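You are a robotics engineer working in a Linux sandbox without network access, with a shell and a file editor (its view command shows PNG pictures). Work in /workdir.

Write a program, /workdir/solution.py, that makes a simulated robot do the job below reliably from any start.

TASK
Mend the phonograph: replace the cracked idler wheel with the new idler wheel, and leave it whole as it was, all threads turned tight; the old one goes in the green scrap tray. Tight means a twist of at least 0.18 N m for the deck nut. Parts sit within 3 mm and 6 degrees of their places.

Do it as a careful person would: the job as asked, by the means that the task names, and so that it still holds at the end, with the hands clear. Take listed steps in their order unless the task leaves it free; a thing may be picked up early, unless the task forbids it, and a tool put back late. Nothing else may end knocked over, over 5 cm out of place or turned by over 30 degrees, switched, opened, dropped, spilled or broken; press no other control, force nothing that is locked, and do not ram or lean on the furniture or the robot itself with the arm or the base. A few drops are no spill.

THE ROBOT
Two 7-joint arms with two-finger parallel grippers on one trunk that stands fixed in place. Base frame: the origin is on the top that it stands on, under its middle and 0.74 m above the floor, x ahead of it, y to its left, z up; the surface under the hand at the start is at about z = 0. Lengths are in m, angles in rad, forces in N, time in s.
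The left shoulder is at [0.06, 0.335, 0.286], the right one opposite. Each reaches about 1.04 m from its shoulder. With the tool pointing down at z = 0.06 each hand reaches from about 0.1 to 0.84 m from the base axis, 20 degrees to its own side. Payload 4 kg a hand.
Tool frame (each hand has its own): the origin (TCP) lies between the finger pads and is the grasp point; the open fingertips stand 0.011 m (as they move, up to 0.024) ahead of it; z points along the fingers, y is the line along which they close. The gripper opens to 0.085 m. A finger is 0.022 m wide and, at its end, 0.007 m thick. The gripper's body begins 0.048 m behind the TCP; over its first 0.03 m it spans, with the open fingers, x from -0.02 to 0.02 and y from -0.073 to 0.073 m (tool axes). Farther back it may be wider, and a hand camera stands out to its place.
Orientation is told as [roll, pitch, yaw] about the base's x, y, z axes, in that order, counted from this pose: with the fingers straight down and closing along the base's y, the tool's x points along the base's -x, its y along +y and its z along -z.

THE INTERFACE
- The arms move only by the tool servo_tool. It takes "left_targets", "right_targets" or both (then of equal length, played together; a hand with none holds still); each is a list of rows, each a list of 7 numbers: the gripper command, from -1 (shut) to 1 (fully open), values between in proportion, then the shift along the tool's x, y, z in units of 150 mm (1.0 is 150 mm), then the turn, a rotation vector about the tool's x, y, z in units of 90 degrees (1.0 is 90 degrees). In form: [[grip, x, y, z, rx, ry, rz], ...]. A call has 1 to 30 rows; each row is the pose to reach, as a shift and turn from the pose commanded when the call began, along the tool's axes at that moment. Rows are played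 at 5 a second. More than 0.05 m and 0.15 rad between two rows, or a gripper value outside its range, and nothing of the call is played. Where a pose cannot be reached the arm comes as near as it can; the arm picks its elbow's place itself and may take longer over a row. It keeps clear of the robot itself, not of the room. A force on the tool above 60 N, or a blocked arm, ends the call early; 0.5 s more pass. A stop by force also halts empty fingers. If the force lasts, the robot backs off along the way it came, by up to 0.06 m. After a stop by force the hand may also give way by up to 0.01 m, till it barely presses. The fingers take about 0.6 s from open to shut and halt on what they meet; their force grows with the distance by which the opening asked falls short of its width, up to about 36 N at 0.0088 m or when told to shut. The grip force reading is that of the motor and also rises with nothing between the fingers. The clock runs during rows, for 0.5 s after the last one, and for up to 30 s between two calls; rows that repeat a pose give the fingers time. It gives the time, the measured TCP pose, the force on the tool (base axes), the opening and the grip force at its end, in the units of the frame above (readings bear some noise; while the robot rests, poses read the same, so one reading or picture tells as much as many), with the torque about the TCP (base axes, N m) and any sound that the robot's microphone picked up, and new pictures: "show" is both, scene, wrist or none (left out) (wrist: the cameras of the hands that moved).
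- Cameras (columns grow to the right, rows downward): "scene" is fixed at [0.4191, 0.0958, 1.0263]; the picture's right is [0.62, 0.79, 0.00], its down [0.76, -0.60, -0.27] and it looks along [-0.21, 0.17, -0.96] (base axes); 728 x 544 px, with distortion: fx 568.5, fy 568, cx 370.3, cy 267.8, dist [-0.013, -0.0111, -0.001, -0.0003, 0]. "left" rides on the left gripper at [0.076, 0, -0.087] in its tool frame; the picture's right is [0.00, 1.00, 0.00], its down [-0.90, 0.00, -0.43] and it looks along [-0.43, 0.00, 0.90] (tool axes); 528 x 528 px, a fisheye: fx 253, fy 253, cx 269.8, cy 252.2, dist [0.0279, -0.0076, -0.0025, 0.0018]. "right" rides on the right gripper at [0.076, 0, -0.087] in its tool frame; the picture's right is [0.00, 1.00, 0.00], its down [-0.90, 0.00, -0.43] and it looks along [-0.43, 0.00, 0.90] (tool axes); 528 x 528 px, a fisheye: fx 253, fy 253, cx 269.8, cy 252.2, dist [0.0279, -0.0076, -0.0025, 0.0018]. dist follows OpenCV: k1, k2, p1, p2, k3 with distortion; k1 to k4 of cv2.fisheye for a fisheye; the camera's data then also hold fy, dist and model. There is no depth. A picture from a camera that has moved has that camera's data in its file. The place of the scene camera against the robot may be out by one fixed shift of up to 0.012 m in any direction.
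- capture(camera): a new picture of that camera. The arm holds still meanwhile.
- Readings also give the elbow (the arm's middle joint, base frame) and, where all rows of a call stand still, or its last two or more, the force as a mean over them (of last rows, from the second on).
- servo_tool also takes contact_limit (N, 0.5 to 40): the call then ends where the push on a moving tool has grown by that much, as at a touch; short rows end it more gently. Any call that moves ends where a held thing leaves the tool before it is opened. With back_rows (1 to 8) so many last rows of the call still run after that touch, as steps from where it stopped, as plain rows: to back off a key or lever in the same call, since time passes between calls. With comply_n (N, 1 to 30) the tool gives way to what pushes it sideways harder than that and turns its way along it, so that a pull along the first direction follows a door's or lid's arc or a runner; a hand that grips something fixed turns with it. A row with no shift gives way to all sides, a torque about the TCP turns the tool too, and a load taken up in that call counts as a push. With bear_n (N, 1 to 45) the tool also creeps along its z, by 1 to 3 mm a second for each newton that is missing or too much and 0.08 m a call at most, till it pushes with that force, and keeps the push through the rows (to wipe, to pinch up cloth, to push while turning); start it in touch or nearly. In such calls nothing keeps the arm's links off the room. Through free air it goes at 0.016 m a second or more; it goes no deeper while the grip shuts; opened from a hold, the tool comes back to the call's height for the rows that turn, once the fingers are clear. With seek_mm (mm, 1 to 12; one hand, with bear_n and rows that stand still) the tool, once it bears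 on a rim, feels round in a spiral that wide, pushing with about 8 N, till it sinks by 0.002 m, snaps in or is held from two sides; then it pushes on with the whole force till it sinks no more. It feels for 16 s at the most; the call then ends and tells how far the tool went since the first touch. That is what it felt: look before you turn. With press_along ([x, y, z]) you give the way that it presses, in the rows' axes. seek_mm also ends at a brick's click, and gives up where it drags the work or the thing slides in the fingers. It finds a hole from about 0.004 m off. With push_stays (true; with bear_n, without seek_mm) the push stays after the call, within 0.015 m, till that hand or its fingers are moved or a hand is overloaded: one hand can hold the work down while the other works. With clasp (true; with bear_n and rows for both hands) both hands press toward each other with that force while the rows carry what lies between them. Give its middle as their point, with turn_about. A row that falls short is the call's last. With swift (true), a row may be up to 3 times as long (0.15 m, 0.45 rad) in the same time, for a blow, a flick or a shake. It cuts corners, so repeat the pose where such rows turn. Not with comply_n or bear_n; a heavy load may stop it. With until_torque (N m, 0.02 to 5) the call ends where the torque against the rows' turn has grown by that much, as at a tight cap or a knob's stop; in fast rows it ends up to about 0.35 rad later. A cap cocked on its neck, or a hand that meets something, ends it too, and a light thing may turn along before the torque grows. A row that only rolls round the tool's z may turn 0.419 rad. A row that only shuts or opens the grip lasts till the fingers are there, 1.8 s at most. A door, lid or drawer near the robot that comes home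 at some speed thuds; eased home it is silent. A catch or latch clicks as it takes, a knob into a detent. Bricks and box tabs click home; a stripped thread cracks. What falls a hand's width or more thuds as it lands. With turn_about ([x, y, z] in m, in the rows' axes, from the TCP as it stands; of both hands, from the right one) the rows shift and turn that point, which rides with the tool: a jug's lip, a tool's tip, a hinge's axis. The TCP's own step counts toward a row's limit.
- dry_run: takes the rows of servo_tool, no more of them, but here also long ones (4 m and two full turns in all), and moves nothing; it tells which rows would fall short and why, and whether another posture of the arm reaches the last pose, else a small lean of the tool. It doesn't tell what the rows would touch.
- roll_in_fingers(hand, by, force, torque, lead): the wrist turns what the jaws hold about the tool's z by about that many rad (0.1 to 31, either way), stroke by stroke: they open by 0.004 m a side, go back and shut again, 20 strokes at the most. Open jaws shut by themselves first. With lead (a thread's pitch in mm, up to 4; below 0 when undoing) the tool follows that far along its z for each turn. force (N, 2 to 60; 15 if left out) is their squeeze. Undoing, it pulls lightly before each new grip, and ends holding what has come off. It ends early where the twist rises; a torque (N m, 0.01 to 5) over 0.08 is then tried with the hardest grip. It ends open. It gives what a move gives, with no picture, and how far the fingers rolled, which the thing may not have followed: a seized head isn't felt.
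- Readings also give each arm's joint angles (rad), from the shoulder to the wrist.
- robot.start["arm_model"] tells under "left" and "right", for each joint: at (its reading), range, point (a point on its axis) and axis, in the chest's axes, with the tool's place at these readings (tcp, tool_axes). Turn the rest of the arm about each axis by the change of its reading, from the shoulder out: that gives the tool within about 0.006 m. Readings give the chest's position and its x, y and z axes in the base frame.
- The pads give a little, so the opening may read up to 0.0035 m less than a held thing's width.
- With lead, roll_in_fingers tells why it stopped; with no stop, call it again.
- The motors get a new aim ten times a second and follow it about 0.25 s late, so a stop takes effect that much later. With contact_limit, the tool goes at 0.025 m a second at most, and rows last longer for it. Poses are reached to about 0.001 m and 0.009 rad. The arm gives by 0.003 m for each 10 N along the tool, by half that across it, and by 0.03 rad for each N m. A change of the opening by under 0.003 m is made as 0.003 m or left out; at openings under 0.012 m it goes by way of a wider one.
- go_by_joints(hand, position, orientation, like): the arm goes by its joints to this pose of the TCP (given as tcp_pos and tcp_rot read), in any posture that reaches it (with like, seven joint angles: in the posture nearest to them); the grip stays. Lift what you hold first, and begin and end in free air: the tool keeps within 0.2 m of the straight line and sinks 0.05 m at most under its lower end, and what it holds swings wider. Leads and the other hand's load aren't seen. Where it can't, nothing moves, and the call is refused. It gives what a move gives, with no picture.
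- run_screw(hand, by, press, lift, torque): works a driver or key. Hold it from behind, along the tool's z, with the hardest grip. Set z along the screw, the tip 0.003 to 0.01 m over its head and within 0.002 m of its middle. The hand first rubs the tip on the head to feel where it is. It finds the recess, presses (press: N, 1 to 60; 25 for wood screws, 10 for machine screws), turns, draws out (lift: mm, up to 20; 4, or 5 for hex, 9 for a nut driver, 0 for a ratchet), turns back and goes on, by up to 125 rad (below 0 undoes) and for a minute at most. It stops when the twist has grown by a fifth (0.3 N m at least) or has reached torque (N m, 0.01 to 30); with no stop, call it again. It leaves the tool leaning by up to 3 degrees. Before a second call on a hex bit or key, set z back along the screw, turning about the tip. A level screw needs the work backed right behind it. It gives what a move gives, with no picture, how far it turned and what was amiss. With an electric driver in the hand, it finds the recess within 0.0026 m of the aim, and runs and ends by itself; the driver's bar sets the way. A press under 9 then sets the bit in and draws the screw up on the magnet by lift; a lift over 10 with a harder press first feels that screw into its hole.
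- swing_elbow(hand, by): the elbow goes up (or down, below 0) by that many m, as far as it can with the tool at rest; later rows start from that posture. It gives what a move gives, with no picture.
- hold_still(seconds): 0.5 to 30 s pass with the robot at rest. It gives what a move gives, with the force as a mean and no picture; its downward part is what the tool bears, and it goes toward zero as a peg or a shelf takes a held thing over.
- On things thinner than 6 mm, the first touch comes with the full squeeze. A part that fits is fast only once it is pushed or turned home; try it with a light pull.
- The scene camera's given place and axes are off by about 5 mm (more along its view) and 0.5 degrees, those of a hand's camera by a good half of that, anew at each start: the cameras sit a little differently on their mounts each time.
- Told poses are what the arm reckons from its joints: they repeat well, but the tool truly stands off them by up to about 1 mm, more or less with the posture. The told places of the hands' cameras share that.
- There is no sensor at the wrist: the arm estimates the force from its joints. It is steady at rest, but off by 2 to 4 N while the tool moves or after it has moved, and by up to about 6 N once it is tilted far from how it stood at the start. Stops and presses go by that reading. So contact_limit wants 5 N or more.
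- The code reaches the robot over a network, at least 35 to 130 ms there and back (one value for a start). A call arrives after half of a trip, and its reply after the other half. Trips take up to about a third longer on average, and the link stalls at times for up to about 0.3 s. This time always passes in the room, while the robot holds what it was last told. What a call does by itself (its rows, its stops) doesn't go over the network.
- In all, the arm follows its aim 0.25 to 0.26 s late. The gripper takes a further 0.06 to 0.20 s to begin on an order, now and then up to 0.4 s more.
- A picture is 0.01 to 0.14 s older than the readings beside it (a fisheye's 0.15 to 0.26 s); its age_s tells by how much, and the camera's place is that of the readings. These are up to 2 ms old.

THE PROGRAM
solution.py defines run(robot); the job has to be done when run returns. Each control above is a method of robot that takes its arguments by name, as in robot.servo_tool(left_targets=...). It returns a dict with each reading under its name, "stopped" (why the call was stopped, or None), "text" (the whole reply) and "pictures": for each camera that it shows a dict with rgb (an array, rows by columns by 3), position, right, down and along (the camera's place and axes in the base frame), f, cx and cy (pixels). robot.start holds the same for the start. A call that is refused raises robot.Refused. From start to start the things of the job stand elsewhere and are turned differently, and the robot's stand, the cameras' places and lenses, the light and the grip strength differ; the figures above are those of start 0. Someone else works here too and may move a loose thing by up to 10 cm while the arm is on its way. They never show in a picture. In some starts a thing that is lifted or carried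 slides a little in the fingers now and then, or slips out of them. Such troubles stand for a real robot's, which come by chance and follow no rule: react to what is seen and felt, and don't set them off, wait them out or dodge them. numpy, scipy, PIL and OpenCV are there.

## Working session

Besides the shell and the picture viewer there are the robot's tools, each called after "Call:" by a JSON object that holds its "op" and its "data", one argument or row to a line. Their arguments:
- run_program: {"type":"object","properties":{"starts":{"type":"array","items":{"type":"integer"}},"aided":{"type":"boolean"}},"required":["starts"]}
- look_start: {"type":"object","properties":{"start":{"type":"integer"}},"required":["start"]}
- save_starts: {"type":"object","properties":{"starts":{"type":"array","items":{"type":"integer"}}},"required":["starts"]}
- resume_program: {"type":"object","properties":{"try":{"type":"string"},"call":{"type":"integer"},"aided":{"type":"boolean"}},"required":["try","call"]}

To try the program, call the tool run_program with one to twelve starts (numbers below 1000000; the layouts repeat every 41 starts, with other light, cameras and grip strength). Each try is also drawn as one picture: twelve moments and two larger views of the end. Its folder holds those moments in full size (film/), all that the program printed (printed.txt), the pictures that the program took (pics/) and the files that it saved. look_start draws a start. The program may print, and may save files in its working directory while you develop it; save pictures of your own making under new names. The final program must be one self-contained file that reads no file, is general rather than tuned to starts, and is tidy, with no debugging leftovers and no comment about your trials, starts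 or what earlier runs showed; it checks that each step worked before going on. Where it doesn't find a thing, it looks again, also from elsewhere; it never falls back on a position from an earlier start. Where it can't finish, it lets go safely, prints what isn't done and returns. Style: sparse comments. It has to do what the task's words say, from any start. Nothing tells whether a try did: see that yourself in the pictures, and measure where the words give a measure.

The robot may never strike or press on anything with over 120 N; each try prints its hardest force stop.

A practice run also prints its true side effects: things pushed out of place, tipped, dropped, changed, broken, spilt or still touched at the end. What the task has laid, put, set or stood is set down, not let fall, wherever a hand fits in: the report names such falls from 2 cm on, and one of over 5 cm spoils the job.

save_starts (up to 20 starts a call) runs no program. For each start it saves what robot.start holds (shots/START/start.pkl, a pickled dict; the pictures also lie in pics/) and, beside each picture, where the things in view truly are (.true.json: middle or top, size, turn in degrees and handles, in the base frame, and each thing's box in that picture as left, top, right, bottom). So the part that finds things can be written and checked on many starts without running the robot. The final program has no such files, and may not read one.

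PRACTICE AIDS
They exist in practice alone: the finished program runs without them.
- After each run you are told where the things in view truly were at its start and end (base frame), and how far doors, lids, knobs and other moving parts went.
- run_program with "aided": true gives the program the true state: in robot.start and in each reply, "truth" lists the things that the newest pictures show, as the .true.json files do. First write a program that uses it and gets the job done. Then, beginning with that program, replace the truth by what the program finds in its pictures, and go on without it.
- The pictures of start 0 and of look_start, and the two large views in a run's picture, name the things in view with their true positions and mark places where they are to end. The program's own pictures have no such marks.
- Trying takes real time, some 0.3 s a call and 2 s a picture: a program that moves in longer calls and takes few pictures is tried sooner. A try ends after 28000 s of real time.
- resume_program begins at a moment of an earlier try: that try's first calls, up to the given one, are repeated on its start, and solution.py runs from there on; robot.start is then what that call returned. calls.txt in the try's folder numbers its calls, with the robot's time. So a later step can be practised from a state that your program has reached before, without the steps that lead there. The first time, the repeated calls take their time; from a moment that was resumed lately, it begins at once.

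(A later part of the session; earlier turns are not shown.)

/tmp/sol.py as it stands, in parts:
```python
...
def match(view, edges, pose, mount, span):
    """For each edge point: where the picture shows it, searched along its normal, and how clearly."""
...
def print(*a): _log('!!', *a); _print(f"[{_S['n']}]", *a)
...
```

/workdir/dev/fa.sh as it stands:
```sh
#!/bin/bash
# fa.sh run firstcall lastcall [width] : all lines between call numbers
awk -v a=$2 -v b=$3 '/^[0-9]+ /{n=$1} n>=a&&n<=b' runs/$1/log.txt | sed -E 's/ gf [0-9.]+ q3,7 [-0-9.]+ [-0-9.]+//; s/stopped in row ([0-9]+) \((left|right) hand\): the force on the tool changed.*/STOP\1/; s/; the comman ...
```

Call:
{"op": "run_program", "data": {
  "starts": [21,29,34,16,38,1,23,12,19,27,5,7],
  "aided": true
}}

```text
start 21: the program ran to its end; ended at 582 s after 249 calls; force stops 0; side effects: none; picture: runs/020_start21/film.png
truly, at the start (base frame, m): phonograph case middle [0.283, -0.278, 0.053], turned 88.0 degrees; new idler wheel middle [0.003, -0.439, 0.009], turned 169.0 degrees; deck plate middle [0.277, -0.302, 0.064], turned 88.0 degrees; turntable platter middle [0.277, -0.302, 0.079], turned 88.0 degrees; singles adaptor ring middle [0.277, -0.302, 0.086], turned 88.0 degrees; deck nut middle [0.197, -0.386, 0.067], turned 88.0 degrees; deck nut middle [0.357, -0.218, 0.067], turned 88.0 degrees; spindle cap middle [0.277, -0.302, 0.104], turned 88.0 degrees; green scrap tray top [0.055, -0.175, 0.004], turned -122.0 degrees
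truly, at the end (base frame, m): phonograph case middle [0.284, -0.278, 0.053], turned 87.0 degrees; new idler wheel middle [0.003, -0.439, 0.009], turned 169.0 degrees; deck plate middle [0.307, 0.071, 0.009], turned 119.0 degrees; turntable platter middle [0.307, -0.572, 0.017], turned 37.0 degrees; singles adaptor ring middle [0.398, -0.092, 0.008], turned 99.0 degrees; idler keeper cap middle [0.188, -0.032, 0.005], turned 84.0 degrees; deck nut middle [0.172, -0.678, 0.008], turned 176.0 degrees; deck nut middle [0.246, -0.738, 0.008], turned 92.0 degrees; spindle cap middle [0.127, -0.08, 0.008], turned 90.0 degrees; cracked idler wheel middle [0.053, -0.173, 0.013], turned 135.0 degrees; green scrap tray top [0.055, -0.175, 0.004], turned -122.0 degrees
[62] Trying again: the spindle cap does not come off.
[248] Stopped: no hand can bring the new wheel to the seat. Not done: new wheel to the seat, keeper cap to the seat, deck plate to the seat, front nut to the seat, rear nut to the seat, platter to the seat, adaptor ring to the seat, spindle cap to the seat
end 581.8 s 249 calls, cpu 14

start 29: the program ran to its end; ended at 1296 s after 702 calls; force stops 0; side effects: none; picture: runs/020_start29/film.png
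truly, at the start (base frame, m): phonograph case middle [0.293, 0.302, 0.053], turned -96.0 degrees; new idler wheel middle [0.194, 0.559, 0.009], turned -80.0 degrees; deck plate middle [0.301, 0.326, 0.064], turned -96.0 degrees; turntable platter middle [0.301, 0.326, 0.079], turned -96.0 degrees; singles adaptor ring middle [0.301, 0.326, 0.086], turned -96.0 degrees; deck nut middle [0.387, 0.404, 0.067], turned -96.0 degrees; deck nut middle [0.215, 0.248, 0.067], turned -96.0 degrees; spindle cap middle [0.301, 0.326, 0.104], turned -96.0 degrees; green scrap tray top [0.181, 0.04, 0.004], turned 124.0 degrees; leaflet middle [0.563, 0.138, 0.133], turned -99.0 degrees; parts bin middle [0.58, 0.74, 0.063], turned -90.0 degrees; scrap tray middle [0.181, 0.04, 0.011], turned -56.0 degrees
truly, at the end (base frame, m): phonograph case middle [0.285, 0.286, 0.053], turned -98.0 degrees; deck plate middle [0.293, 0.31, 0.064], turned -98.0 degrees; turntable platter middle [0.293, 0.31, 0.079], turned -98.0 degrees; singles adaptor ring middle [0.294, 0.31, 0.086], turned -98.0 degrees; deck nut middle [0.381, 0.386, 0.067], turned 52.0 degrees; deck nut middle [0.205, 0.234, 0.067], turned 149.0 degrees; spindle cap middle [0.293, 0.31, 0.104], turned -102.0 degrees; cracked idler wheel middle [0.186, 0.039, 0.013], turned -104.0 degrees; green scrap tray top [0.181, 0.04, 0.004], turned 124.0 degrees; leaflet middle [0.563, 0.138, 0.133], turned -99.0 degrees
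[219] Trying again: the keeper cap does not come off.
[253] Trying again: the keeper cap does not come off.
[288] Trying again: the keeper cap does not come off.
[321] Trying again: the keeper cap does not come off.
[356] Trying again: the keeper cap does not come off.
[390] Trying again: the keeper cap does not come off.
[633] Trying again: the platter is no longer in the hand.
end 1296.4 s 702 calls, cpu 23

start 34: the program ran to its end; ended at 1617 s after 912 calls; force stops 0; side effects: none; picture: runs/020_start34/film.png
truly, at the start (base frame, m): phonograph case middle [0.269, 0.296, 0.053], turned -107.0 degrees; new idler wheel middle [0.019, 0.499, 0.009], turned 179.0 degrees; deck plate middle [0.281, 0.319, 0.064], turned -107.0 degrees; turntable platter middle [0.281, 0.319, 0.079], turned -107.0 degrees; singles adaptor ring middle [0.281, 0.319, 0.086], turned -107.0 degrees; deck nut middle [0.38, 0.38, 0.067], turned -107.0 degrees; deck nut middle [0.182, 0.258, 0.067], turned -107.0 degrees; spindle cap middle [0.281, 0.319, 0.104], turned -107.0 degrees; green scrap tray top [0.049, 0.206, 0.004], turned 89.0 degrees; leaflet middle [0.544, 0.27, 0.133], turned -94.0 degrees; parts bin middle [0.48, -0.2, 0.063], turned -90.0 degrees
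truly, at the end (base frame, m): phonograph case middle [0.268, 0.295, 0.053], turned -107.0 degrees; deck plate middle [0.28, 0.318, 0.064], turned -107.0 degrees; turntable platter middle [0.28, 0.318, 0.079], turned -107.0 degrees; singles adaptor ring middle [0.28, 0.318, 0.086], turned -107.0 degrees; deck nut middle [0.379, 0.379, 0.066], turned 49.0 degrees; deck nut middle [0.181, 0.256, 0.067], turned 61.0 degrees; spindle cap middle [0.28, 0.317, 0.104], turned -98.0 degrees; cracked idler wheel middle [0.05, 0.205, 0.013], turned 135.0 degrees; green scrap tray top [0.049, 0.206, 0.004], turned 89.0 degrees; parts bin middle [0.48, -0.2, 0.063], turned -90.0 degrees
[63] Trying again: the spindle cap does not come off.
[98] Trying again: the spindle cap does not come off.
[135] Trying again: the spindle cap does not come off.
[172] Trying again: the spindle cap does not come off.
[209] Trying again: the spindle cap does not come off.
[242] Trying again: the spindle cap does not come off.
[277] Trying again: the spindle cap does not come off.
[778] Trying again: the rear nut had to be sought.
end 1617.1 s 912 calls, cpu 28

start 16: the program ran to its end; ended at 1010 s after 506 calls; force stops 0; side effects: none; picture: runs/020_start16/film.png
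truly, at the start (base frame, m): phonograph case middle [0.348, -0.273, 0.053], turned -65.0 degrees; new idler wheel middle [0.323, -0.008, 0.009], turned 166.0 degrees; deck plate middle [0.342, -0.248, 0.064], turned -65.0 degrees; turntable platter middle [0.342, -0.248, 0.079], turned -65.0 degrees; singles adaptor ring middle [0.342, -0.248, 0.086], turned -65.0 degrees; deck nut middle [0.375, -0.137, 0.067], turned -65.0 degrees; deck nut middle [0.308, -0.36, 0.067], turned -65.0 degrees; spindle cap middle [0.342, -0.248, 0.104], turned -65.0 degrees; green scrap tray top [0.283, -0.54, 0.004], turned 62.0 degrees; scrap tray middle [0.283, -0.54, 0.011], turned -118.0 degrees; leaflet middle [0.675, -0.404, 0.133], turned -93.0 degrees; parts bin middle [0.58, 0.24, 0.063], turned -90.0 degrees
truly, at the end (base frame, m): phonograph case middle [0.346, -0.274, 0.053], turned -65.0 degrees; new idler wheel middle [0.363, -0.297, 0.034], turned 25.0 degrees; deck plate middle [0.341, -0.248, 0.064], turned -64.0 degrees; turntable platter middle [0.341, -0.249, 0.079], turned -65.0 degrees; singles adaptor ring middle [0.34, -0.249, 0.086], turned -65.0 degrees; deck nut middle [0.372, -0.137, 0.067], turned 72.0 degrees; deck nut middle [0.308, -0.361, 0.066], turned 88.0 degrees; spindle cap middle [0.34, -0.249, 0.104], turned -63.0 degrees; cracked idler wheel middle [0.286, -0.541, 0.013], turned -74.0 degrees; green scrap tray top [0.283, -0.54, 0.004], turned 62.0 degrees
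[240] Trying again: the new wheel does not go onto its pin.
[268] Trying again: the fingers missed the keeper cap.
[274] Trying again: the keeper cap had to be sought.
end 1009.5 s 506 calls, cpu 21

start 38: the program ran to its end; ended at 1043 s after 602 calls; force stops 0; side effects: none; picture: runs/020_start38/film.png
truly, at the start (base frame, m): phonograph case middle [0.213, -0.11, 0.053], turned 10.0 degrees; new idler wheel middle [-0.006, -0.164, 0.009], turned 141.0 degrees; deck plate middle [0.188, -0.11, 0.064], turned 10.0 degrees; turntable platter middle [0.188, -0.11, 0.079], turned 10.0 degrees; singles adaptor ring middle [0.188, -0.11, 0.086], turned 10.0 degrees; deck nut middle [0.088, -0.05, 0.067], turned 10.0 degrees; deck nut middle [0.288, -0.17, 0.067], turned 10.0 degrees; spindle cap middle [0.188, -0.11, 0.104], turned 10.0 degrees; green scrap tray top [0.478, -0.175, 0.004], turned -148.0 degrees; scrap tray middle [0.478, -0.175, 0.011], turned 32.0 degrees
truly, at the end (base frame, m): phonograph case middle [0.212, -0.11, 0.053], turned 10.0 degrees; deck plate middle [0.187, -0.109, 0.064], turned 11.0 degrees; turntable platter middle [0.187, -0.109, 0.079], turned 11.0 degrees; singles adaptor ring middle [0.187, -0.109, 0.086], turned 11.0 degrees; deck nut middle [0.087, -0.05, 0.067], turned -179.0 degrees; deck nut middle [0.286, -0.169, 0.067], turned 155.0 degrees; spindle cap middle [0.187, -0.109, 0.104], turned 11.0 degrees; cracked idler wheel middle [0.478, -0.175, 0.013], turned -17.0 degrees; green scrap tray top [0.478, -0.175, 0.004], turned -148.0 degrees; leaflet middle [0.398, 0.335, 0.133], turned -12.0 degrees
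end 1043.0 s 602 calls, cpu 19

start 1: the program ran to its end; ended at 637 s after 304 calls; force stops 0; side effects: none; picture: runs/020_start1/film.png
truly, at the start (base frame, m): phonograph case middle [0.36, -0.219, 0.053], turned 151.0 degrees; new idler wheel middle [0.171, -0.37, 0.009], turned -131.0 degrees; deck plate middle [0.379, -0.236, 0.064], turned 151.0 degrees; turntable platter middle [0.379, -0.236, 0.079], turned 151.0 degrees; singles adaptor ring middle [0.379, -0.236, 0.086], turned 151.0 degrees; deck nut middle [0.417, -0.346, 0.067], turned 151.0 degrees; deck nut middle [0.342, -0.126, 0.067], turned 151.0 degrees; spindle cap middle [0.379, -0.236, 0.104], turned 151.0 degrees; green scrap tray top [0.078, -0.105, 0.004], turned -46.0 degrees; parts bin middle [0.396, -0.863, 0.063], turned 135.0 degrees
truly, at the end (base frame, m): phonograph case middle [0.36, -0.22, 0.053], turned 150.0 degrees; new idler wheel middle [0.172, -0.372, 0.009], turned -120.0 degrees; deck plate middle [0.605, -0.388, 0.009], turned 144.0 degrees; turntable platter middle [0.214, 0.051, 0.017], turned -165.0 degrees; singles adaptor ring middle [0.47, -0.538, 0.008], turned 108.0 degrees; idler keeper cap middle [0.44, -0.073, 0.005], turned 162.0 degrees; deck nut middle [0.364, -0.026, 0.008], turned -68.0 degrees; deck nut middle [0.558, -0.567, 0.008], turned 177.0 degrees; spindle cap middle [0.395, -0.463, 0.008], turned 106.0 degrees; cracked idler wheel middle [0.078, -0.106, 0.013], turned 123.0 degrees; green scrap tray top [0.078, -0.105, 0.004], turned -46.0 degrees
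[194] Trying again: the left hand finds no way.
[196] Trying again: the left hand finds no way.
[209] Trying again: the left hand finds no way.
[220] Trying again: the left hand finds no way.
[234] Trying again: the left hand finds no way.
[244] Trying again: the left hand finds no way.
[258] Trying again: the left hand finds no way.
[272] Trying again: the left hand finds no way.
[285] Trying again: the left hand finds no way.
[299] Trying again: the left hand finds no way.
[303] Stopped: the new wheel could not be brought to the seat. Not done: new wheel to the seat, keeper cap to the seat, deck plate to the seat, front nut to the seat, rear nut to the seat, platter to the seat, adaptor ring to the seat, spindle cap to the seat
end 636.8 s 304 calls, cpu 34

start 23: the program ran to its end; ended at 945 s after 452 calls; force stops 0; side effects: none; picture: runs/020_start23/film.png
truly, at the start (base frame, m): phonograph case middle [0.435, -0.069, 0.053], turned -172.0 degrees; new idler wheel middle [0.672, 0.037, 0.009], turned -110.0 degrees; deck plate middle [0.461, -0.071, 0.064], turned -172.0 degrees; turntable platter middle [0.461, -0.071, 0.079], turned -172.0 degrees; singles adaptor ring middle [0.461, -0.071, 0.086], turned -172.0 degrees; deck nut middle [0.557, -0.135, 0.067], turned -172.0 degrees; deck nut middle [0.364, -0.006, 0.067], turned -172.0 degrees; spindle cap middle [0.461, -0.071, 0.104], turned -172.0 degrees; green scrap tray top [0.377, 0.18, 0.004], turned 109.0 degrees; leaflet middle [0.388, -0.349, 0.133], turned 177.0 degrees; scrap tray middle [0.377, 0.18, 0.011], turned -71.0 degrees
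truly, at the end (base frame, m): phonograph case middle [0.435, -0.07, 0.053], turned -172.0 degrees; new idler wheel middle [0.408, -0.078, 0.034], turned -118.0 degrees; deck plate middle [0.461, -0.071, 0.064], turned -172.0 degrees; turntable platter middle [0.46, -0.071, 0.079], turned -172.0 degrees; singles adaptor ring middle [0.46, -0.071, 0.086], turned -172.0 degrees; idler keeper cap middle [0.408, -0.079, 0.049], turned -174.0 degrees; deck nut middle [0.557, -0.136, 0.067], turned -29.0 degrees; deck nut middle [0.364, -0.007, 0.067], turned -35.0 degrees; spindle cap middle [0.46, -0.072, 0.104], turned -172.0 degrees; cracked idler wheel middle [0.38, 0.18, 0.013], turned -145.0 degrees; green scrap tray top [0.377, 0.18, 0.004], turned 109.0 degrees; leaflet middle [0.388, -0.349, 0.133], turned 177.0 degrees
[216] Trying again: the fingers missed the keeper cap.
[221] Trying again: the keeper cap is not where it was.
end 945.4 s 452 calls, cpu 20

start 12: the program ran to its end; ended at 992 s after 512 calls; force stops 0; side effects: none; picture: runs/020_start12/film.png
truly, at the start (base frame, m): phonograph case middle [0.237, -0.159, 0.053], turned -97.0 degrees; new idler wheel middle [0.305, 0.038, 0.009], turned -163.0 degrees; deck plate middle [0.245, -0.135, 0.064], turned -97.0 degrees; turntable platter middle [0.245, -0.135, 0.079], turned -97.0 degrees; singles adaptor ring middle [0.245, -0.135, 0.086], turned -97.0 degrees; deck nut middle [0.331, -0.058, 0.067], turned -97.0 degrees; deck nut middle [0.158, -0.212, 0.067], turned -97.0 degrees; spindle cap middle [0.245, -0.135, 0.104], turned -97.0 degrees; green scrap tray top [0.285, -0.47, 0.004], turned 75.0 degrees; scrap tray middle [0.285, -0.47, 0.011],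 turned -105.0 degrees; leaflet middle [0.585, -0.227, 0.133], turned -93.0 degrees; parts bin middle [0.58, -0.7, 0.063], turned -90.0 degrees
truly, at the end (base frame, m): phonograph case middle [0.237, -0.159, 0.053], turned -97.0 degrees; deck plate middle [0.244, -0.136, 0.064], turned -97.0 degrees; turntable platter middle [0.244, -0.135, 0.079], turned -96.0 degrees; singles adaptor ring middle [0.244, -0.135, 0.086], turned -96.0 degrees; deck nut middle [0.331, -0.058, 0.067], turned 22.0 degrees; deck nut middle [0.158, -0.212, 0.066], turned 60.0 degrees; spindle cap middle [0.245, -0.135, 0.104], turned -95.0 degrees; cracked idler wheel middle [0.281, -0.47, 0.013], turned -124.0 degrees; green scrap tray top [0.285, -0.47, 0.004], turned 75.0 degrees; leaflet middle [0.585, -0.227, 0.133], turned -93.0 degrees
end 992.1 s 512 calls, cpu 20

start 19: the program ran to its end; ended at 779 s after 390 calls; force stops 0; side effects: none; picture: runs/020_start19/film.png
truly, at the start (base frame, m): phonograph case middle [0.411, 0.155, 0.053], turned 147.0 degrees; new idler wheel middle [0.637, 0.104, 0.009], turned 49.0 degrees; deck plate middle [0.429, 0.137, 0.064], turned 147.0 degrees; turntable platter middle [0.429, 0.137, 0.079], turned 147.0 degrees; singles adaptor ring middle [0.429, 0.137, 0.086], turned 147.0 degrees; deck nut middle [0.461, 0.026, 0.067], turned 147.0 degrees; deck nut middle [0.397, 0.249, 0.067], turned 147.0 degrees; spindle cap middle [0.429, 0.137, 0.104], turned 147.0 degrees; green scrap tray top [0.151, 0.045, 0.004], turned 36.0 degrees; leaflet middle [0.416, -0.201, 0.133], turned 175.0 degrees; scrap tray middle [0.151, 0.045, 0.011], turned -144.0 degrees
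truly, at the end (base frame, m): phonograph case middle [0.401, 0.152, 0.053], turned 152.0 degrees; new idler wheel middle [0.637, 0.104, 0.009], turned 49.0 degrees; deck plate middle [0.73, 0.228, 0.009], turned 142.0 degrees; turntable platter middle [0.729, -0.028, 0.017], turned 137.0 degrees; singles adaptor ring middle [0.295, 0.017, 0.008], turned 98.0 degrees; idler keeper cap middle [0.374, 0.161, 0.049], turned 164.0 degrees; deck nut middle [0.175, 0.213, 0.008], turned -79.0 degrees; deck nut middle [0.55, -0.012, 0.008], turned -154.0 degrees; spindle cap middle [0.534, 0.289, 0.008], turned 168.0 degrees; cracked idler wheel middle [0.374, 0.161, 0.034], turned 152.0 degrees; green scrap tray top [0.151, 0.045, 0.004], turned 36.0 degrees; leaflet middle [0.416, -0.201, 0.133], turned 175.0 degrees
[184] Trying again: the keeper cap does not come off.
[202] Trying again: the keeper cap does not come off.
[219] Trying again: the keeper cap does not come off.
[237] Trying again: the keeper cap does not come off.
[277] Trying again: the keeper cap does not come off.
[293] Trying again: the keeper cap does not come off.
[316] Trying again: the keeper cap does not come off.
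[350] Trying again: the keeper cap does not come off.
[368] Trying again: the keeper cap does not come off.
[386] Trying again: the keeper cap does not come off.
[388] Stopped: the keeper cap could not be brought to the table. Not done: keeper cap to the table, old wheel to the tray, new wheel to the seat, keeper cap to the seat, deck plate to the seat, front nut to the seat, rear nut to the seat, platter to the seat, adaptor ring to the seat, spindle cap to the seat
end 778.8 s 390 calls, cpu 19

start 27: the program ran to its end; ended at 835 s after 442 calls; force stops 0; side effects: none; picture: runs/020_start27/film.png
truly, at the start (base frame, m): phonograph case middle [0.277, -0.133, 0.053], turned -96.0 degrees; new idler wheel middle [0.009, -0.211, 0.009], turned 2.0 degrees; deck plate middle [0.285, -0.109, 0.064], turned -96.0 degrees; turntable platter middle [0.285, -0.109, 0.079], turned -96.0 degrees; singles adaptor ring middle [0.285, -0.109, 0.086], turned -96.0 degrees; deck nut middle [0.37, -0.03, 0.067], turned -96.0 degrees; deck nut middle [0.199, -0.187, 0.067], turned -96.0 degrees; spindle cap middle [0.285, -0.109, 0.104], turned -96.0 degrees; green scrap tray top [0.27, -0.431, 0.004], turned 112.0 degrees; leaflet middle [0.537, -0.309, 0.133], turned -94.0 degrees; scrap tray middle [0.27, -0.431, 0.011], turned -68.0 degrees
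truly, at the end (base frame, m): phonograph case middle [0.277, -0.133, 0.053], turned -96.0 degrees; new idler wheel middle [0.279, -0.161, 0.034], turned 145.0 degrees; deck plate middle [0.271, 0.146, 0.009], turned -85.0 degrees; turntable platter middle [0.122, -0.543, 0.017], turned 143.0 degrees; singles adaptor ring middle [0.42, 0.071, 0.008], turned -66.0 degrees; idler keeper cap middle [0.279, -0.162, 0.049], turned -96.0 degrees; deck nut middle [0.331, -0.559, 0.008], turned -107.0 degrees; deck nut middle [0.09, -0.109, 0.008], turned 26.0 degrees; spindle cap middle [0.48, 0.011, 0.008], turned -74.0 degrees; cracked idler wheel middle [0.271, -0.432, 0.013], turned 170.0 degrees; green scrap tray top [0.269, -0.431, 0.004], turned 112.0 degrees
[436] Trying again: the deck plate does not go onto its pin.
[438] Stopped: there is no place for the deck plate. Not done: deck plate to the seat, front nut to the seat, rear nut to the seat, platter to the seat, adaptor ring to the seat, spindle cap to the seat
end 835.4 s 442 calls, cpu 16

start 5: the program ran to its end; ended at 1044 s after 498 calls; force stops 0; side effects: none; picture: runs/020_start5/film.png
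truly, at the start (base frame, m): phonograph case middle [0.404, 0.049, 0.053], turned 155.0 degrees; new idler wheel middle [0.634, 0.03, 0.009], turned 135.0 degrees; deck plate middle [0.425, 0.034, 0.064], turned 155.0 degrees; turntable platter middle [0.425, 0.034, 0.079], turned 155.0 degrees; singles adaptor ring middle [0.425, 0.034, 0.086], turned 155.0 degrees; deck nut middle [0.471, -0.072, 0.067], turned 155.0 degrees; deck nut middle [0.378, 0.14, 0.067], turned 155.0 degrees; spindle cap middle [0.425, 0.034, 0.104], turned 155.0 degrees; green scrap tray top [0.148, -0.03, 0.004], turned 18.0 degrees; leaflet middle [0.359, -0.266, 0.133], turned 166.0 degrees
truly, at the end (base frame, m): phonograph case middle [0.405, 0.049, 0.053], turned 155.0 degrees; deck plate middle [0.425, 0.034, 0.064], turned 155.0 degrees; turntable platter middle [0.426, 0.034, 0.079], turned 155.0 degrees; singles adaptor ring middle [0.426, 0.034, 0.086], turned 154.0 degrees; deck nut middle [0.471, -0.073, 0.067], turned 146.0 degrees; deck nut middle [0.379, 0.14, 0.066], turned 40.0 degrees; spindle cap middle [0.425, 0.034, 0.104], turned 155.0 degrees; cracked idler wheel middle [0.151, -0.027, 0.013], turned 125.0 degrees; green scrap tray top [0.148, -0.03, 0.004], turned 18.0 degrees; leaflet middle [0.359, -0.266, 0.133], turned 166.0 degrees
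[270] Trying again: the front nut had to be sought.
[330] Trying again: the rear nut had to be sought.
[431] Trying again: the platter does not go onto its pin.
end 1044.2 s 498 calls, cpu 26

start 7: the program ran to its end; ended at 1071 s after 533 calls; force stops 0; side effects: none; picture: runs/020_start7/film.png
truly, at the start (base frame, m): phonograph case middle [0.294, -0.096, 0.053], turned 32.0 degrees; new idler wheel middle [0.062, -0.146, 0.009], turned 67.0 degrees; deck plate middle [0.27, -0.105, 0.064], turned 32.0 degrees; turntable platter middle [0.27, -0.105, 0.079], turned 32.0 degrees; singles adaptor ring middle [0.27, -0.105, 0.086], turned 32.0 degrees; deck nut middle [0.155, -0.085, 0.067], turned 32.0 degrees; deck nut middle [0.384, -0.125, 0.067], turned 32.0 degrees; spindle cap middle [0.27, -0.105, 0.104], turned 32.0 degrees; green scrap tray top [0.578, -0.05, 0.004], turned -158.0 degrees; leaflet middle [0.411, 0.216, 0.133], turned -3.0 degrees; scrap tray middle [0.578, -0.05, 0.011], turned 22.0 degrees
truly, at the end (base frame, m): phonograph case middle [0.293, -0.094, 0.053], turned 30.0 degrees; deck plate middle [0.269, -0.103, 0.064], turned 31.0 degrees; turntable platter middle [0.269, -0.103, 0.079], turned 33.0 degrees; singles adaptor ring middle [0.269, -0.103, 0.086], turned 31.0 degrees; deck nut middle [0.155, -0.08, 0.066], turned 160.0 degrees; deck nut middle [0.383, -0.125, 0.066], turned -169.0 degrees; spindle cap middle [0.269, -0.103, 0.104], turned 35.0 degrees; cracked idler wheel middle [0.579, -0.048, 0.013], turned 24.0 degrees; green scrap tray top [0.578, -0.05, 0.004], turned -158.0 degrees; leaflet middle [0.411, 0.216, 0.133], turned -3.0 degrees
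[262] Trying again: the deck plate has shifted in the fingers.
[388] Trying again: the rear nut does not go onto its pin.
[466] Trying again: the platter is no longer in the hand.
end 1070.9 s 533 calls, cpu 23
```

```bash
cd /workdir; cat > dev/pull.py <<'E'
import sys,glob,re,numpy as np
for f in sorted(glob.glob(f'runs/{sys.argv[1]}_*/log.txt')):
    cur=None;name=None;prev=None;n={}
    for l in open(f):
        m=re.match(r'## PLAN (\w+)',l)
        if m: name=m.group(1)
        m=re.match(r'(\d+) \S+ (\S+) [lr] \d+ \[(.*?)\] \[(.*?)\] F \[(.*?)\].* w (\S+)',l)
        if not m: continue
        p=np.array(m.group(3).split(','),float)*1e3;F=np.array(m.group(5).split(','),float)
        if 'pull_off' in m.group(2):
            if cur is None: cur=[];p0,F0=prev;c0=m.group(1)
            cur.append((p-p0,F-F0,'pop' in l,float(m.group(6))))
        elif cur:
            n[name]=n.get(name,0)+1
            if n[name]<=2 or cur[-1][2]:
                k=int(np.argmin([c[1][2] for c in cur]))
                print(f.split('/')[1][4:],c0,name,'n',len(cur),'max',round(-cur[k][1][2],1),'lat',cur[k][1][:2].round(0),'dp',cur[k][0].round(1),'| last',cur[-1][0].round(1),round(-cur[-1][1][2],1),'POP' if any(c[2] for c in cur) else '', 'w',cur[-1][3])
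            cur=None
        prev=p,F
E
python dev/pull.py 020; dev/fa.sh 020_start19 166 186 150
```

```text
start1 42 spindle n 3 max 9.8 lat [ 2. -1.] dp [0. 0. 0.] | last [ 0.5 -0.4  6.1] 1.4 POP w 0.0287
start1 168 keeper n 3 max 13.6 lat [1. 2.] dp [ 0.  -0.1  0. ] | last [0.1 1.2 6.1] 0.7 POP w 0.0158
start12 40 spindle n 4 max 16.2 lat [2. 1.] dp [0.  0.  0.1] | last [ 1.  -1.   7.9] 1.1 POP w 0.0288
start12 210 keeper n 3 max 10.0 lat [ 1. -2.] dp [ 0.  -0.1  0. ] | last [ 0.5 -0.7  6. ] 2.5 POP w 0.0155
start16 37 spindle n 3 max 11.6 lat [2. 1.] dp [0. 0. 0.] | last [ 0.  -0.1  6.4] 0.3 POP w 0.0288
start16 162 keeper n 3 max 13.5 lat [2. 1.] dp [ 0.  -0.1  0. ] | last [1.4 0.7 6.5] 1.3 POP w 0.0161
start19 43 spindle n 2 max 5.9 lat [ 1. -0.] dp [0. 0. 0.] | last [ 0.5 -0.1  4.6] 0.4 POP w 0.0288
start19 177 keeper n 7 max 23.3 lat [1. 1.] dp [1.2 1.2 2.3] | last [0.8 1.9 6.1] 21.8  w 0.0157
start19 196 keeper n 6 max 23.7 lat [0. 1.] dp [ 0.1 -0.3  3.4] | last [-0.6 -0.4  5.2] 23.4  w 0.016
start21 37 spindle n 25 max 15.0 lat [ 2. -3.] dp [ 0.  -0.2  0.1] | last [ 0.2 -1.1  0.6] 11.2  w 0.0288
start21 71 spindle n 2 max 0.5 lat [ 0. -1.] dp [-0.1  0.1  4.4] | last [-0.1  0.1  4.4] 0.5  w 0.0288
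start21 224 keeper n 5 max 17.2 lat [1. 1.] dp [ 0.1 -0.2  0.2] | last [ 0.4 -1.6 10.8] 0.9 POP w 0.0155
start23 39 spindle n 4 max 17.4 lat [1. 1.] dp [0.  0.  0.1] | last [0.2 0.9 8.7] 1.4 POP w 0.0288
start23 168 keeper n 3 max 12.2 lat [2. 1.] dp [0.1 0.1 0.1] | last [0.2 0.  6.4] -0.5 POP w 0.0157
start27 43 spindle n 5 max 20.7 lat [-0. -2.] dp [ 0.  -0.1  0. ] | last [-0.5 -0.7  9.5] 0.7 POP w 0.0288
start27 205 keeper n 4 max 9.9 lat [ 1. -2.] dp [ 0.  -0.1  0. ] | last [ 1.3 -2.   8. ] 1.4 POP w 0.016
start29 41 spindle n 4 max 20.0 lat [ 2. -0.] dp [0.  0.  0.1] | last [0.7 0.7 8. ] -2.2 POP w 0.0289
start29 194 keeper n 25 max 17.9 lat [1. 2.] dp [-0.3 -0.1  0. ] | last [-1.  -0.4  1. ] 16.9  w 0.0155
start29 228 keeper n 25 max 16.8 lat [2. 3.] dp [ 0.  -0.1  0. ] | last [-0.2 -1.4  0.3] 13.2  w 0.0159
start29 401 keeper n 4 max 19.0 lat [0. 1.] dp [ 0.1 -0.1  0.1] | last [1.  0.  8.3] -1.1 POP w 0.0159
start34 38 spindle n 25 max 11.3 lat [2. 3.] dp [0.1 0.3 0. ] | last [0.2 1.1 0.1] 8.1  w 0.0283
start34 73 spindle n 25 max 12.7 lat [1. 4.] dp [0.1 0.  0.2] | last [0.4 0.2 0.5] 7.1  w 0.0288
start34 524 keeper n 7 max 16.8 lat [1. 3.] dp [0.  0.2 0. ] | last [ 0.8  3.4 14.9] -0.4 POP w 0.0156
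start38 42 spindle n 5 max 20.4 lat [-0.  1.] dp [ 0.1 -0.1  0. ] | last [ 0.  -0.9 10. ] 1.4 POP w 0.0288
start38 257 keeper n 4 max 17.3 lat [ 1. -1.] dp [ 0.1 -0.1  0.1] | last [ 0.8 -0.7  8.5] 2.0 POP w 0.016
start5 41 spindle n 3 max 5.8 lat [ 1. -1.] dp [0.  0.1 0. ] | last [-0.1  0.1  6.1] 0.5 POP w 0.0288
start5 178 keeper n 3 max 12.6 lat [ 1. -1.] dp [-0.1  0.1  0.1] | last [ 0.3 -0.4  6.4] 1.5 POP w 0.0157
start7 39 spindle n 3 max 11.9 lat [ 1. -2.] dp [0. 0. 0.] | last [ 0.6 -0.8  6.5] -1.0 POP w 0.0289
start7 171 keeper n 4 max 20.4 lat [0. 1.] dp [0. 0. 0.] | last [-0.3  0.9  8.3] -0.2 POP w 0.0156
166 430.7 set_down/let_go/grip l 1 [0.729,0.2288,0.029] [0.002,-0.001,2.74] F [0.9,1.1,-0.1] Tz 0.25 w 0.0493 
167 431.9 set_down/let_go/shift l 3 [0.7294,0.2282,0.0554] [0.002,-0.001,2.74] F [1.2,1.4,-0.6] Tz -0.09 w 0.0496 
## DONE deck plate table 431.9
## PLAN keeper cap table -> table left lean 0 turn 7 [ 0.37 -0.01  0.   -4.61]
168 436.3 take/go l 17 [0.3842,0.1656,0.1201] [-0.002,-0.002,2.707] F [-0.4,0.0,1.3] Tz 0.09 w 0.0291 
169 436.3 take/sight_part/look
   refine 1 moved [-0.1 -0.8  0. ] -0.0 sup 0.87 
170 438.0 take/seize/settle l 5 [0.3841,0.1651,0.082] [-0.002,-0.002,2.707] F [0.7,0.3,0.6] Tz 0.33 w 0.0291 
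171 439.0 take/seize/settle l 2 [0.3847,0.1661,0.0825] [-0.002,0.0,2.709] F [0.3,1.0,0.8] Tz 0.14 w 0.0291 
172 440.0 take/seize/settle l 2 [0.3849,0.1652,0.0817] [-0.002,-0.002,2.707] F [0.1,1.0,0.1] Tz 0.24 w 0.0294 
173 441.0 take/seize/settle l 2 [0.3849,0.1652,0.0818] [-0.002,-0.002,2.707] F [0.0,1.1,0.1] Tz 0.22 w 0.0294 
174 441.9 take/seize/settle l 2 [0.3849,0.1652,0.0818] [-0.002,-0.002,2.707] F [-0.1,1.3,-0.1] Tz 0.21 w 0.0294 
175 443.1 take/seize/shift l 3 [0.3848,0.1657,0.0702] [-0.002,-0.002,2.709] F [-0.4,1.3,-0.1] Tz 0.39 w 0.0291 
176 444.3 take/grip l 1 [0.3848,0.1654,0.0705] [-0.002,-0.002,2.709] F [-0.8,0.0,0.5] Tz 0.45 w 0.0157 
177 445.5 take/lift/pull_off/shift l 3 [0.3848,0.1654,0.0705] [-0.002,-0.002,2.709] F [0.4,0.3,-6.1] Tz 0.44 w 0.0157 
178 446.9 take/lift/pull_off/shift l 4 [0.3848,0.1654,0.0705] [0.0,-0.002,2.707] F [0.7,-1.5,-11.6] Tz 0.45 w 0.0157 
179 448.3 take/lift/pull_off/shift l 4 [0.3848,0.1654,0.0705] [-0.002,-0.002,2.709] F [2.5,-0.5,-16.9] Tz 0.46 w 0.0157 
180 449.6 take/lift/pull_off/shift l 4 [0.3849,0.1663,0.0711] [0.0,-0.005,2.709] F [-0.1,2.4,-21.7] Tz 0.13 w 0.0157 
181 451.0 take/lift/pull_off/shift l 4 [0.386,0.1666,0.0728] [0.0,-0.005,2.707] F [0.1,1.4,-22.8] Tz 0.16 w 0.0157 
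182 452.4 take/lift/pull_off/shift l 4 [0.3854,0.1667,0.0744] [0.0,-0.005,2.709] F [-0.4,1.9,-22.3] Tz 0.17 w 0.0157 
183 453.8 take/lift/pull_off/shift l 4 [0.3856,0.1673,0.0766] [0.0,-0.007,2.709] F [-0.5,1.5,-21.3] Tz 0.03 w 0.0157 
184 455.4 take/lift l 5 [0.3845,0.1667,0.0709] [-0.003,-0.003,2.709] F [-4.3,5.1,-3.1] Tz 0.27 w 0.0157 
!! Trying again: the keeper cap does not come off.
185 456.9 recover/grip l 1 [0.3846,0.1667,0.0711] [-0.002,0.0,2.709] F [0.4,1.0,0.0] Tz 0.31 w 0.0275 
186 458.1 recover/shift l 3 [0.3842,0.166,0.0951] [-0.002,0.0,2.709] F [1.0,0.7,-0.1] Tz 0.14 w 0.0275 
## PLAN keeper cap table -> table left lean 0 turn 338 [  0.37  -0.01   0.   -10.37]
```

```bash
cd /workdir; dev/fa.sh 020_start34 39 64 130; dev/fa.sh 020_start29 194 220 130
```

```text
39 88.1 take/lift/pull_off/shift r 4 [0.2812,0.3197,0.1212] [-0.004,-0.003,-1.998] F [1.3,0.7,-9.0] Tz -0.08 w 0.0288 
40 89.5 take/lift/pull_off/shift r 4 [0.2812,0.3197,0.1212] [-0.002,-0.003,-1.998] F [1.6,1.7,-10.9] Tz -0.09 w 0.0288 
41 91.0 take/lift/pull_off/shift r 4 [0.2813,0.3198,0.1212] [0.0,-0.007,-1.999] F [-0.7,0.9,-11.0] Tz -0.1 w 0.0288 
42 92.4 take/lift/pull_off/shift r 4 [0.2813,0.3199,0.1212] [0.0,-0.01,-1.998] F [0.2,-0.1,-10.7] Tz -0.09 w 0.0288 
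43 93.8 take/lift/pull_off/shift r 4 [0.2813,0.32,0.1212] [0.002,-0.012,-1.998] F [1.4,1.3,-10.7] Tz -0.1 w 0.0288 
44 95.2 take/lift/pull_off/shift r 4 [0.2813,0.32,0.1212] [0.002,-0.012,-1.998] F [1.8,2.5,-11.6] Tz -0.09 w 0.0283 
45 96.6 take/lift/pull_off/shift r 4 [0.2813,0.32,0.1212] [0.002,-0.014,-1.998] F [1.9,3.1,-11.7] Tz -0.09 w 0.0283 
46 98.0 take/lift/pull_off/shift r 4 [0.2813,0.3201,0.1213] [0.002,-0.019,-1.998] F [1.6,1.8,-11.1] Tz -0.08 w 0.0283 
47 99.4 take/lift/pull_off/shift r 4 [0.2814,0.3202,0.1213] [0.002,-0.024,-1.998] F [0.0,0.8,-10.7] Tz -0.09 w 0.0283 
48 100.8 take/lift/pull_off/shift r 4 [0.2814,0.3202,0.1213] [0.002,-0.024,-1.998] F [-0.4,1.5,-10.6] Tz -0.09 w 0.0283 
49 102.3 take/lift/pull_off/shift r 4 [0.2814,0.3202,0.1213] [0.002,-0.026,-1.998] F [-0.1,2.7,-10.9] Tz -0.1 w 0.0283 
50 103.7 take/lift/pull_off/shift r 4 [0.2812,0.3204,0.1213] [0.004,-0.03,-2.0] F [0.9,2.6,-11.2] Tz -0.09 w 0.0283 
51 105.1 take/lift/pull_off/shift r 4 [0.2812,0.3204,0.1212] [0.003,-0.031,-2.0] F [1.4,3.9,-11.6] Tz -0.09 w 0.0283 
52 107.0 take/lift/pull_off/shift r 4 [0.2813,0.3206,0.1212] [0.003,-0.037,-2.0] F [0.3,-2.9,-0.4] Tz 0.03 w 0.0283 stopped in row
53 108.4 take/lift/pull_off/shift r 4 [0.2813,0.3206,0.1212] [0.003,-0.037,-2.0] F [0.6,-1.3,-2.4] Tz 0.03 w 0.0283 
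54 109.8 take/lift/pull_off/shift r 4 [0.2813,0.3206,0.1212] [0.003,-0.037,-2.0] F [0.9,1.5,-6.7] Tz 0.01 w 0.0283 
55 111.2 take/lift/pull_off/shift r 4 [0.2813,0.3206,0.1212] [0.005,-0.038,-2.0] F [1.1,0.6,-8.7] Tz 0.01 w 0.0283 
56 112.7 take/lift/pull_off/shift r 4 [0.2813,0.3207,0.1212] [0.005,-0.04,-2.0] F [1.7,2.0,-9.2] Tz 0.01 w 0.0283 
57 114.1 take/lift/pull_off/shift r 4 [0.2814,0.3207,0.1212] [0.002,-0.044,-2.0] F [0.8,1.6,-8.9] Tz 0.0 w 0.0283 
58 115.5 take/lift/pull_off/shift r 4 [0.2814,0.3207,0.1212] [0.002,-0.045,-2.0] F [1.5,2.6,-9.3] Tz 0.01 w 0.0283 
59 116.9 take/lift/pull_off/shift r 4 [0.2814,0.3207,0.1212] [0.0,-0.049,-2.0] F [1.8,1.6,-8.7] Tz 0.03 w 0.0283 
60 118.3 take/lift/pull_off/shift r 4 [0.2814,0.3207,0.1212] [0.0,-0.053,-2.0] F [0.6,1.7,-8.9] Tz 0.02 w 0.0283 
61 119.7 take/lift/pull_off/shift r 4 [0.2814,0.3208,0.1212] [0.0,-0.054,-2.0] F [1.0,2.9,-9.1] Tz 0.02 w 0.0283 
62 121.2 take/lift/pull_off/shift r 4 [0.2814,0.3208,0.1213] [0.001,-0.059,-2.0] F [-0.5,-0.1,-8.5] Tz 0.01 w 0.0283 
63 123.9 take/lift r 7 [0.2811,0.3201,0.1214] [0.002,-0.005,-1.997] F [0.1,0.6,0.0] Tz 0.1 w 0.0288 
!! Trying again: the spindle cap does not come off.
64 126.1 recover/grip r 1 [0.2807,0.3203,0.1217] [0.002,-0.002,-1.997] F [0.0,1.1,1.0] Tz 0.03 w 0.0415 
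194 438.5 take/lift/pull_off/shift r 3 [0.2948,0.2719,0.0698] [-0.003,0.0,-1.807] F [-1.2,2.2,-3.7] Tz 0.21 w 0.0159 
195 439.8 take/lift/pull_off/shift r 4 [0.2948,0.2719,0.0698] [-0.002,-0.002,-1.808] F [0.0,1.9,-7.7] Tz 0.21 w 0.0159 
196 441.2 take/lift/pull_off/shift r 4 [0.2948,0.272,0.0698] [-0.002,-0.003,-1.806] F [-0.3,-0.4,-12.2] Tz 0.21 w 0.0159 
197 442.5 take/lift/pull_off/shift r 4 [0.2948,0.2719,0.0698] [-0.003,-0.002,-1.806] F [0.3,3.3,-16.2] Tz 0.19 w 0.0159 
198 443.9 take/lift/pull_off/shift r 4 [0.2948,0.272,0.0698] [-0.003,-0.005,-1.806] F [0.2,3.0,-16.0] Tz 0.19 w 0.0159 
199 445.4 take/lift/pull_off/shift r 4 [0.2945,0.2718,0.0698] [-0.004,-0.007,-1.807] F [0.1,3.3,-16.8] Tz 0.19 w 0.0155 
200 446.7 take/lift/pull_off/shift r 4 [0.2945,0.2718,0.0699] [-0.007,-0.009,-1.807] F [0.6,3.7,-16.2] Tz 0.22 w 0.0155 
201 448.0 take/lift/pull_off/shift r 4 [0.2945,0.2718,0.07] [-0.007,-0.012,-1.806] F [0.3,3.5,-16.1] Tz 0.2 w 0.0155 
202 449.4 take/lift/pull_off/shift r 4 [0.2944,0.2717,0.07] [-0.009,-0.017,-1.806] F [0.0,2.6,-15.2] Tz 0.19 w 0.0155 
203 450.7 take/lift/pull_off/shift r 4 [0.2944,0.2717,0.0701] [-0.01,-0.017,-1.806] F [0.4,3.7,-15.9] Tz 0.2 w 0.0155 
204 452.1 take/lift/pull_off/shift r 4 [0.2944,0.2718,0.0702] [-0.011,-0.021,-1.806] F [-0.2,2.4,-15.2] Tz 0.16 w 0.0155 
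205 453.4 take/lift/pull_off/shift r 4 [0.2944,0.2718,0.0703] [-0.011,-0.023,-1.807] F [0.6,4.1,-16.1] Tz 0.16 w 0.0155 
206 454.8 take/lift/pull_off/shift r 4 [0.2941,0.2715,0.0703] [-0.012,-0.026,-1.806] F [0.2,3.1,-15.5] Tz 0.17 w 0.0155 
207 456.1 take/lift/pull_off/shift r 4 [0.294,0.2715,0.0705] [-0.014,-0.03,-1.806] F [-0.1,2.5,-15.5] Tz 0.18 w 0.0155 
208 457.5 take/lift/pull_off/shift r 4 [0.2939,0.2715,0.0706] [-0.014,-0.032,-1.806] F [0.3,3.5,-16.3] Tz 0.19 w 0.0155 
209 459.3 take/lift/pull_off/shift r 4 [0.294,0.2716,0.0706] [-0.014,-0.037,-1.808] F [-1.5,-1.9,-4.8] Tz 0.18 w 0.0155 stopped in
210 460.7 take/lift/pull_off/shift r 4 [0.294,0.2716,0.0706] [-0.014,-0.037,-1.808] F [-1.7,0.3,-6.4] Tz 0.18 w 0.0155 
211 462.0 take/lift/pull_off/shift r 4 [0.2939,0.2715,0.0706] [-0.014,-0.033,-1.808] F [-0.7,4.3,-10.2] Tz 0.18 w 0.0155 
212 463.4 take/lift/pull_off/shift r 4 [0.294,0.2716,0.0706] [-0.014,-0.037,-1.808] F [-1.1,3.4,-13.3] Tz 0.18 w 0.0155 
213 464.7 take/lift/pull_off/shift r 4 [0.294,0.2716,0.0706] [-0.014,-0.037,-1.808] F [-0.7,4.6,-16.3] Tz 0.18 w 0.0155 
214 466.1 take/lift/pull_off/shift r 4 [0.294,0.2716,0.0706] [-0.014,-0.04,-1.808] F [-0.5,3.2,-16.6] Tz 0.18 w 0.0155 
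215 467.4 take/lift/pull_off/shift r 4 [0.2939,0.2717,0.0706] [-0.016,-0.044,-1.806] F [-0.3,3.0,-16.0] Tz 0.19 w 0.0155 
216 468.8 take/lift/pull_off/shift r 4 [0.2938,0.2715,0.0707] [-0.016,-0.045,-1.808] F [-0.1,4.0,-16.8] Tz 0.16 w 0.0155 
217 470.1 take/lift/pull_off/shift r 4 [0.2939,0.2716,0.0707] [-0.017,-0.049,-1.809] F [-0.3,3.6,-16.5] Tz 0.18 w 0.0155 
218 471.5 take/lift/pull_off/shift r 4 [0.2938,0.2715,0.0708] [-0.019,-0.052,-1.808] F [-0.7,2.7,-15.8] Tz 0.16 w 0.0155 
219 473.5 take/lift r 7 [0.2932,0.2708,0.0707] [-0.007,-0.01,-1.803] F [-5.9,-7.4,0.1] Tz 0.19 w 0.0155 
!! Trying again: the keeper cap does not come off.
220 475.7 recover/grip r 1 [0.2932,0.271,0.071] [-0.005,-0.01,-1.803] F [-0.6,0.8,-0.3] Tz 0.12 w 0.0278 
```

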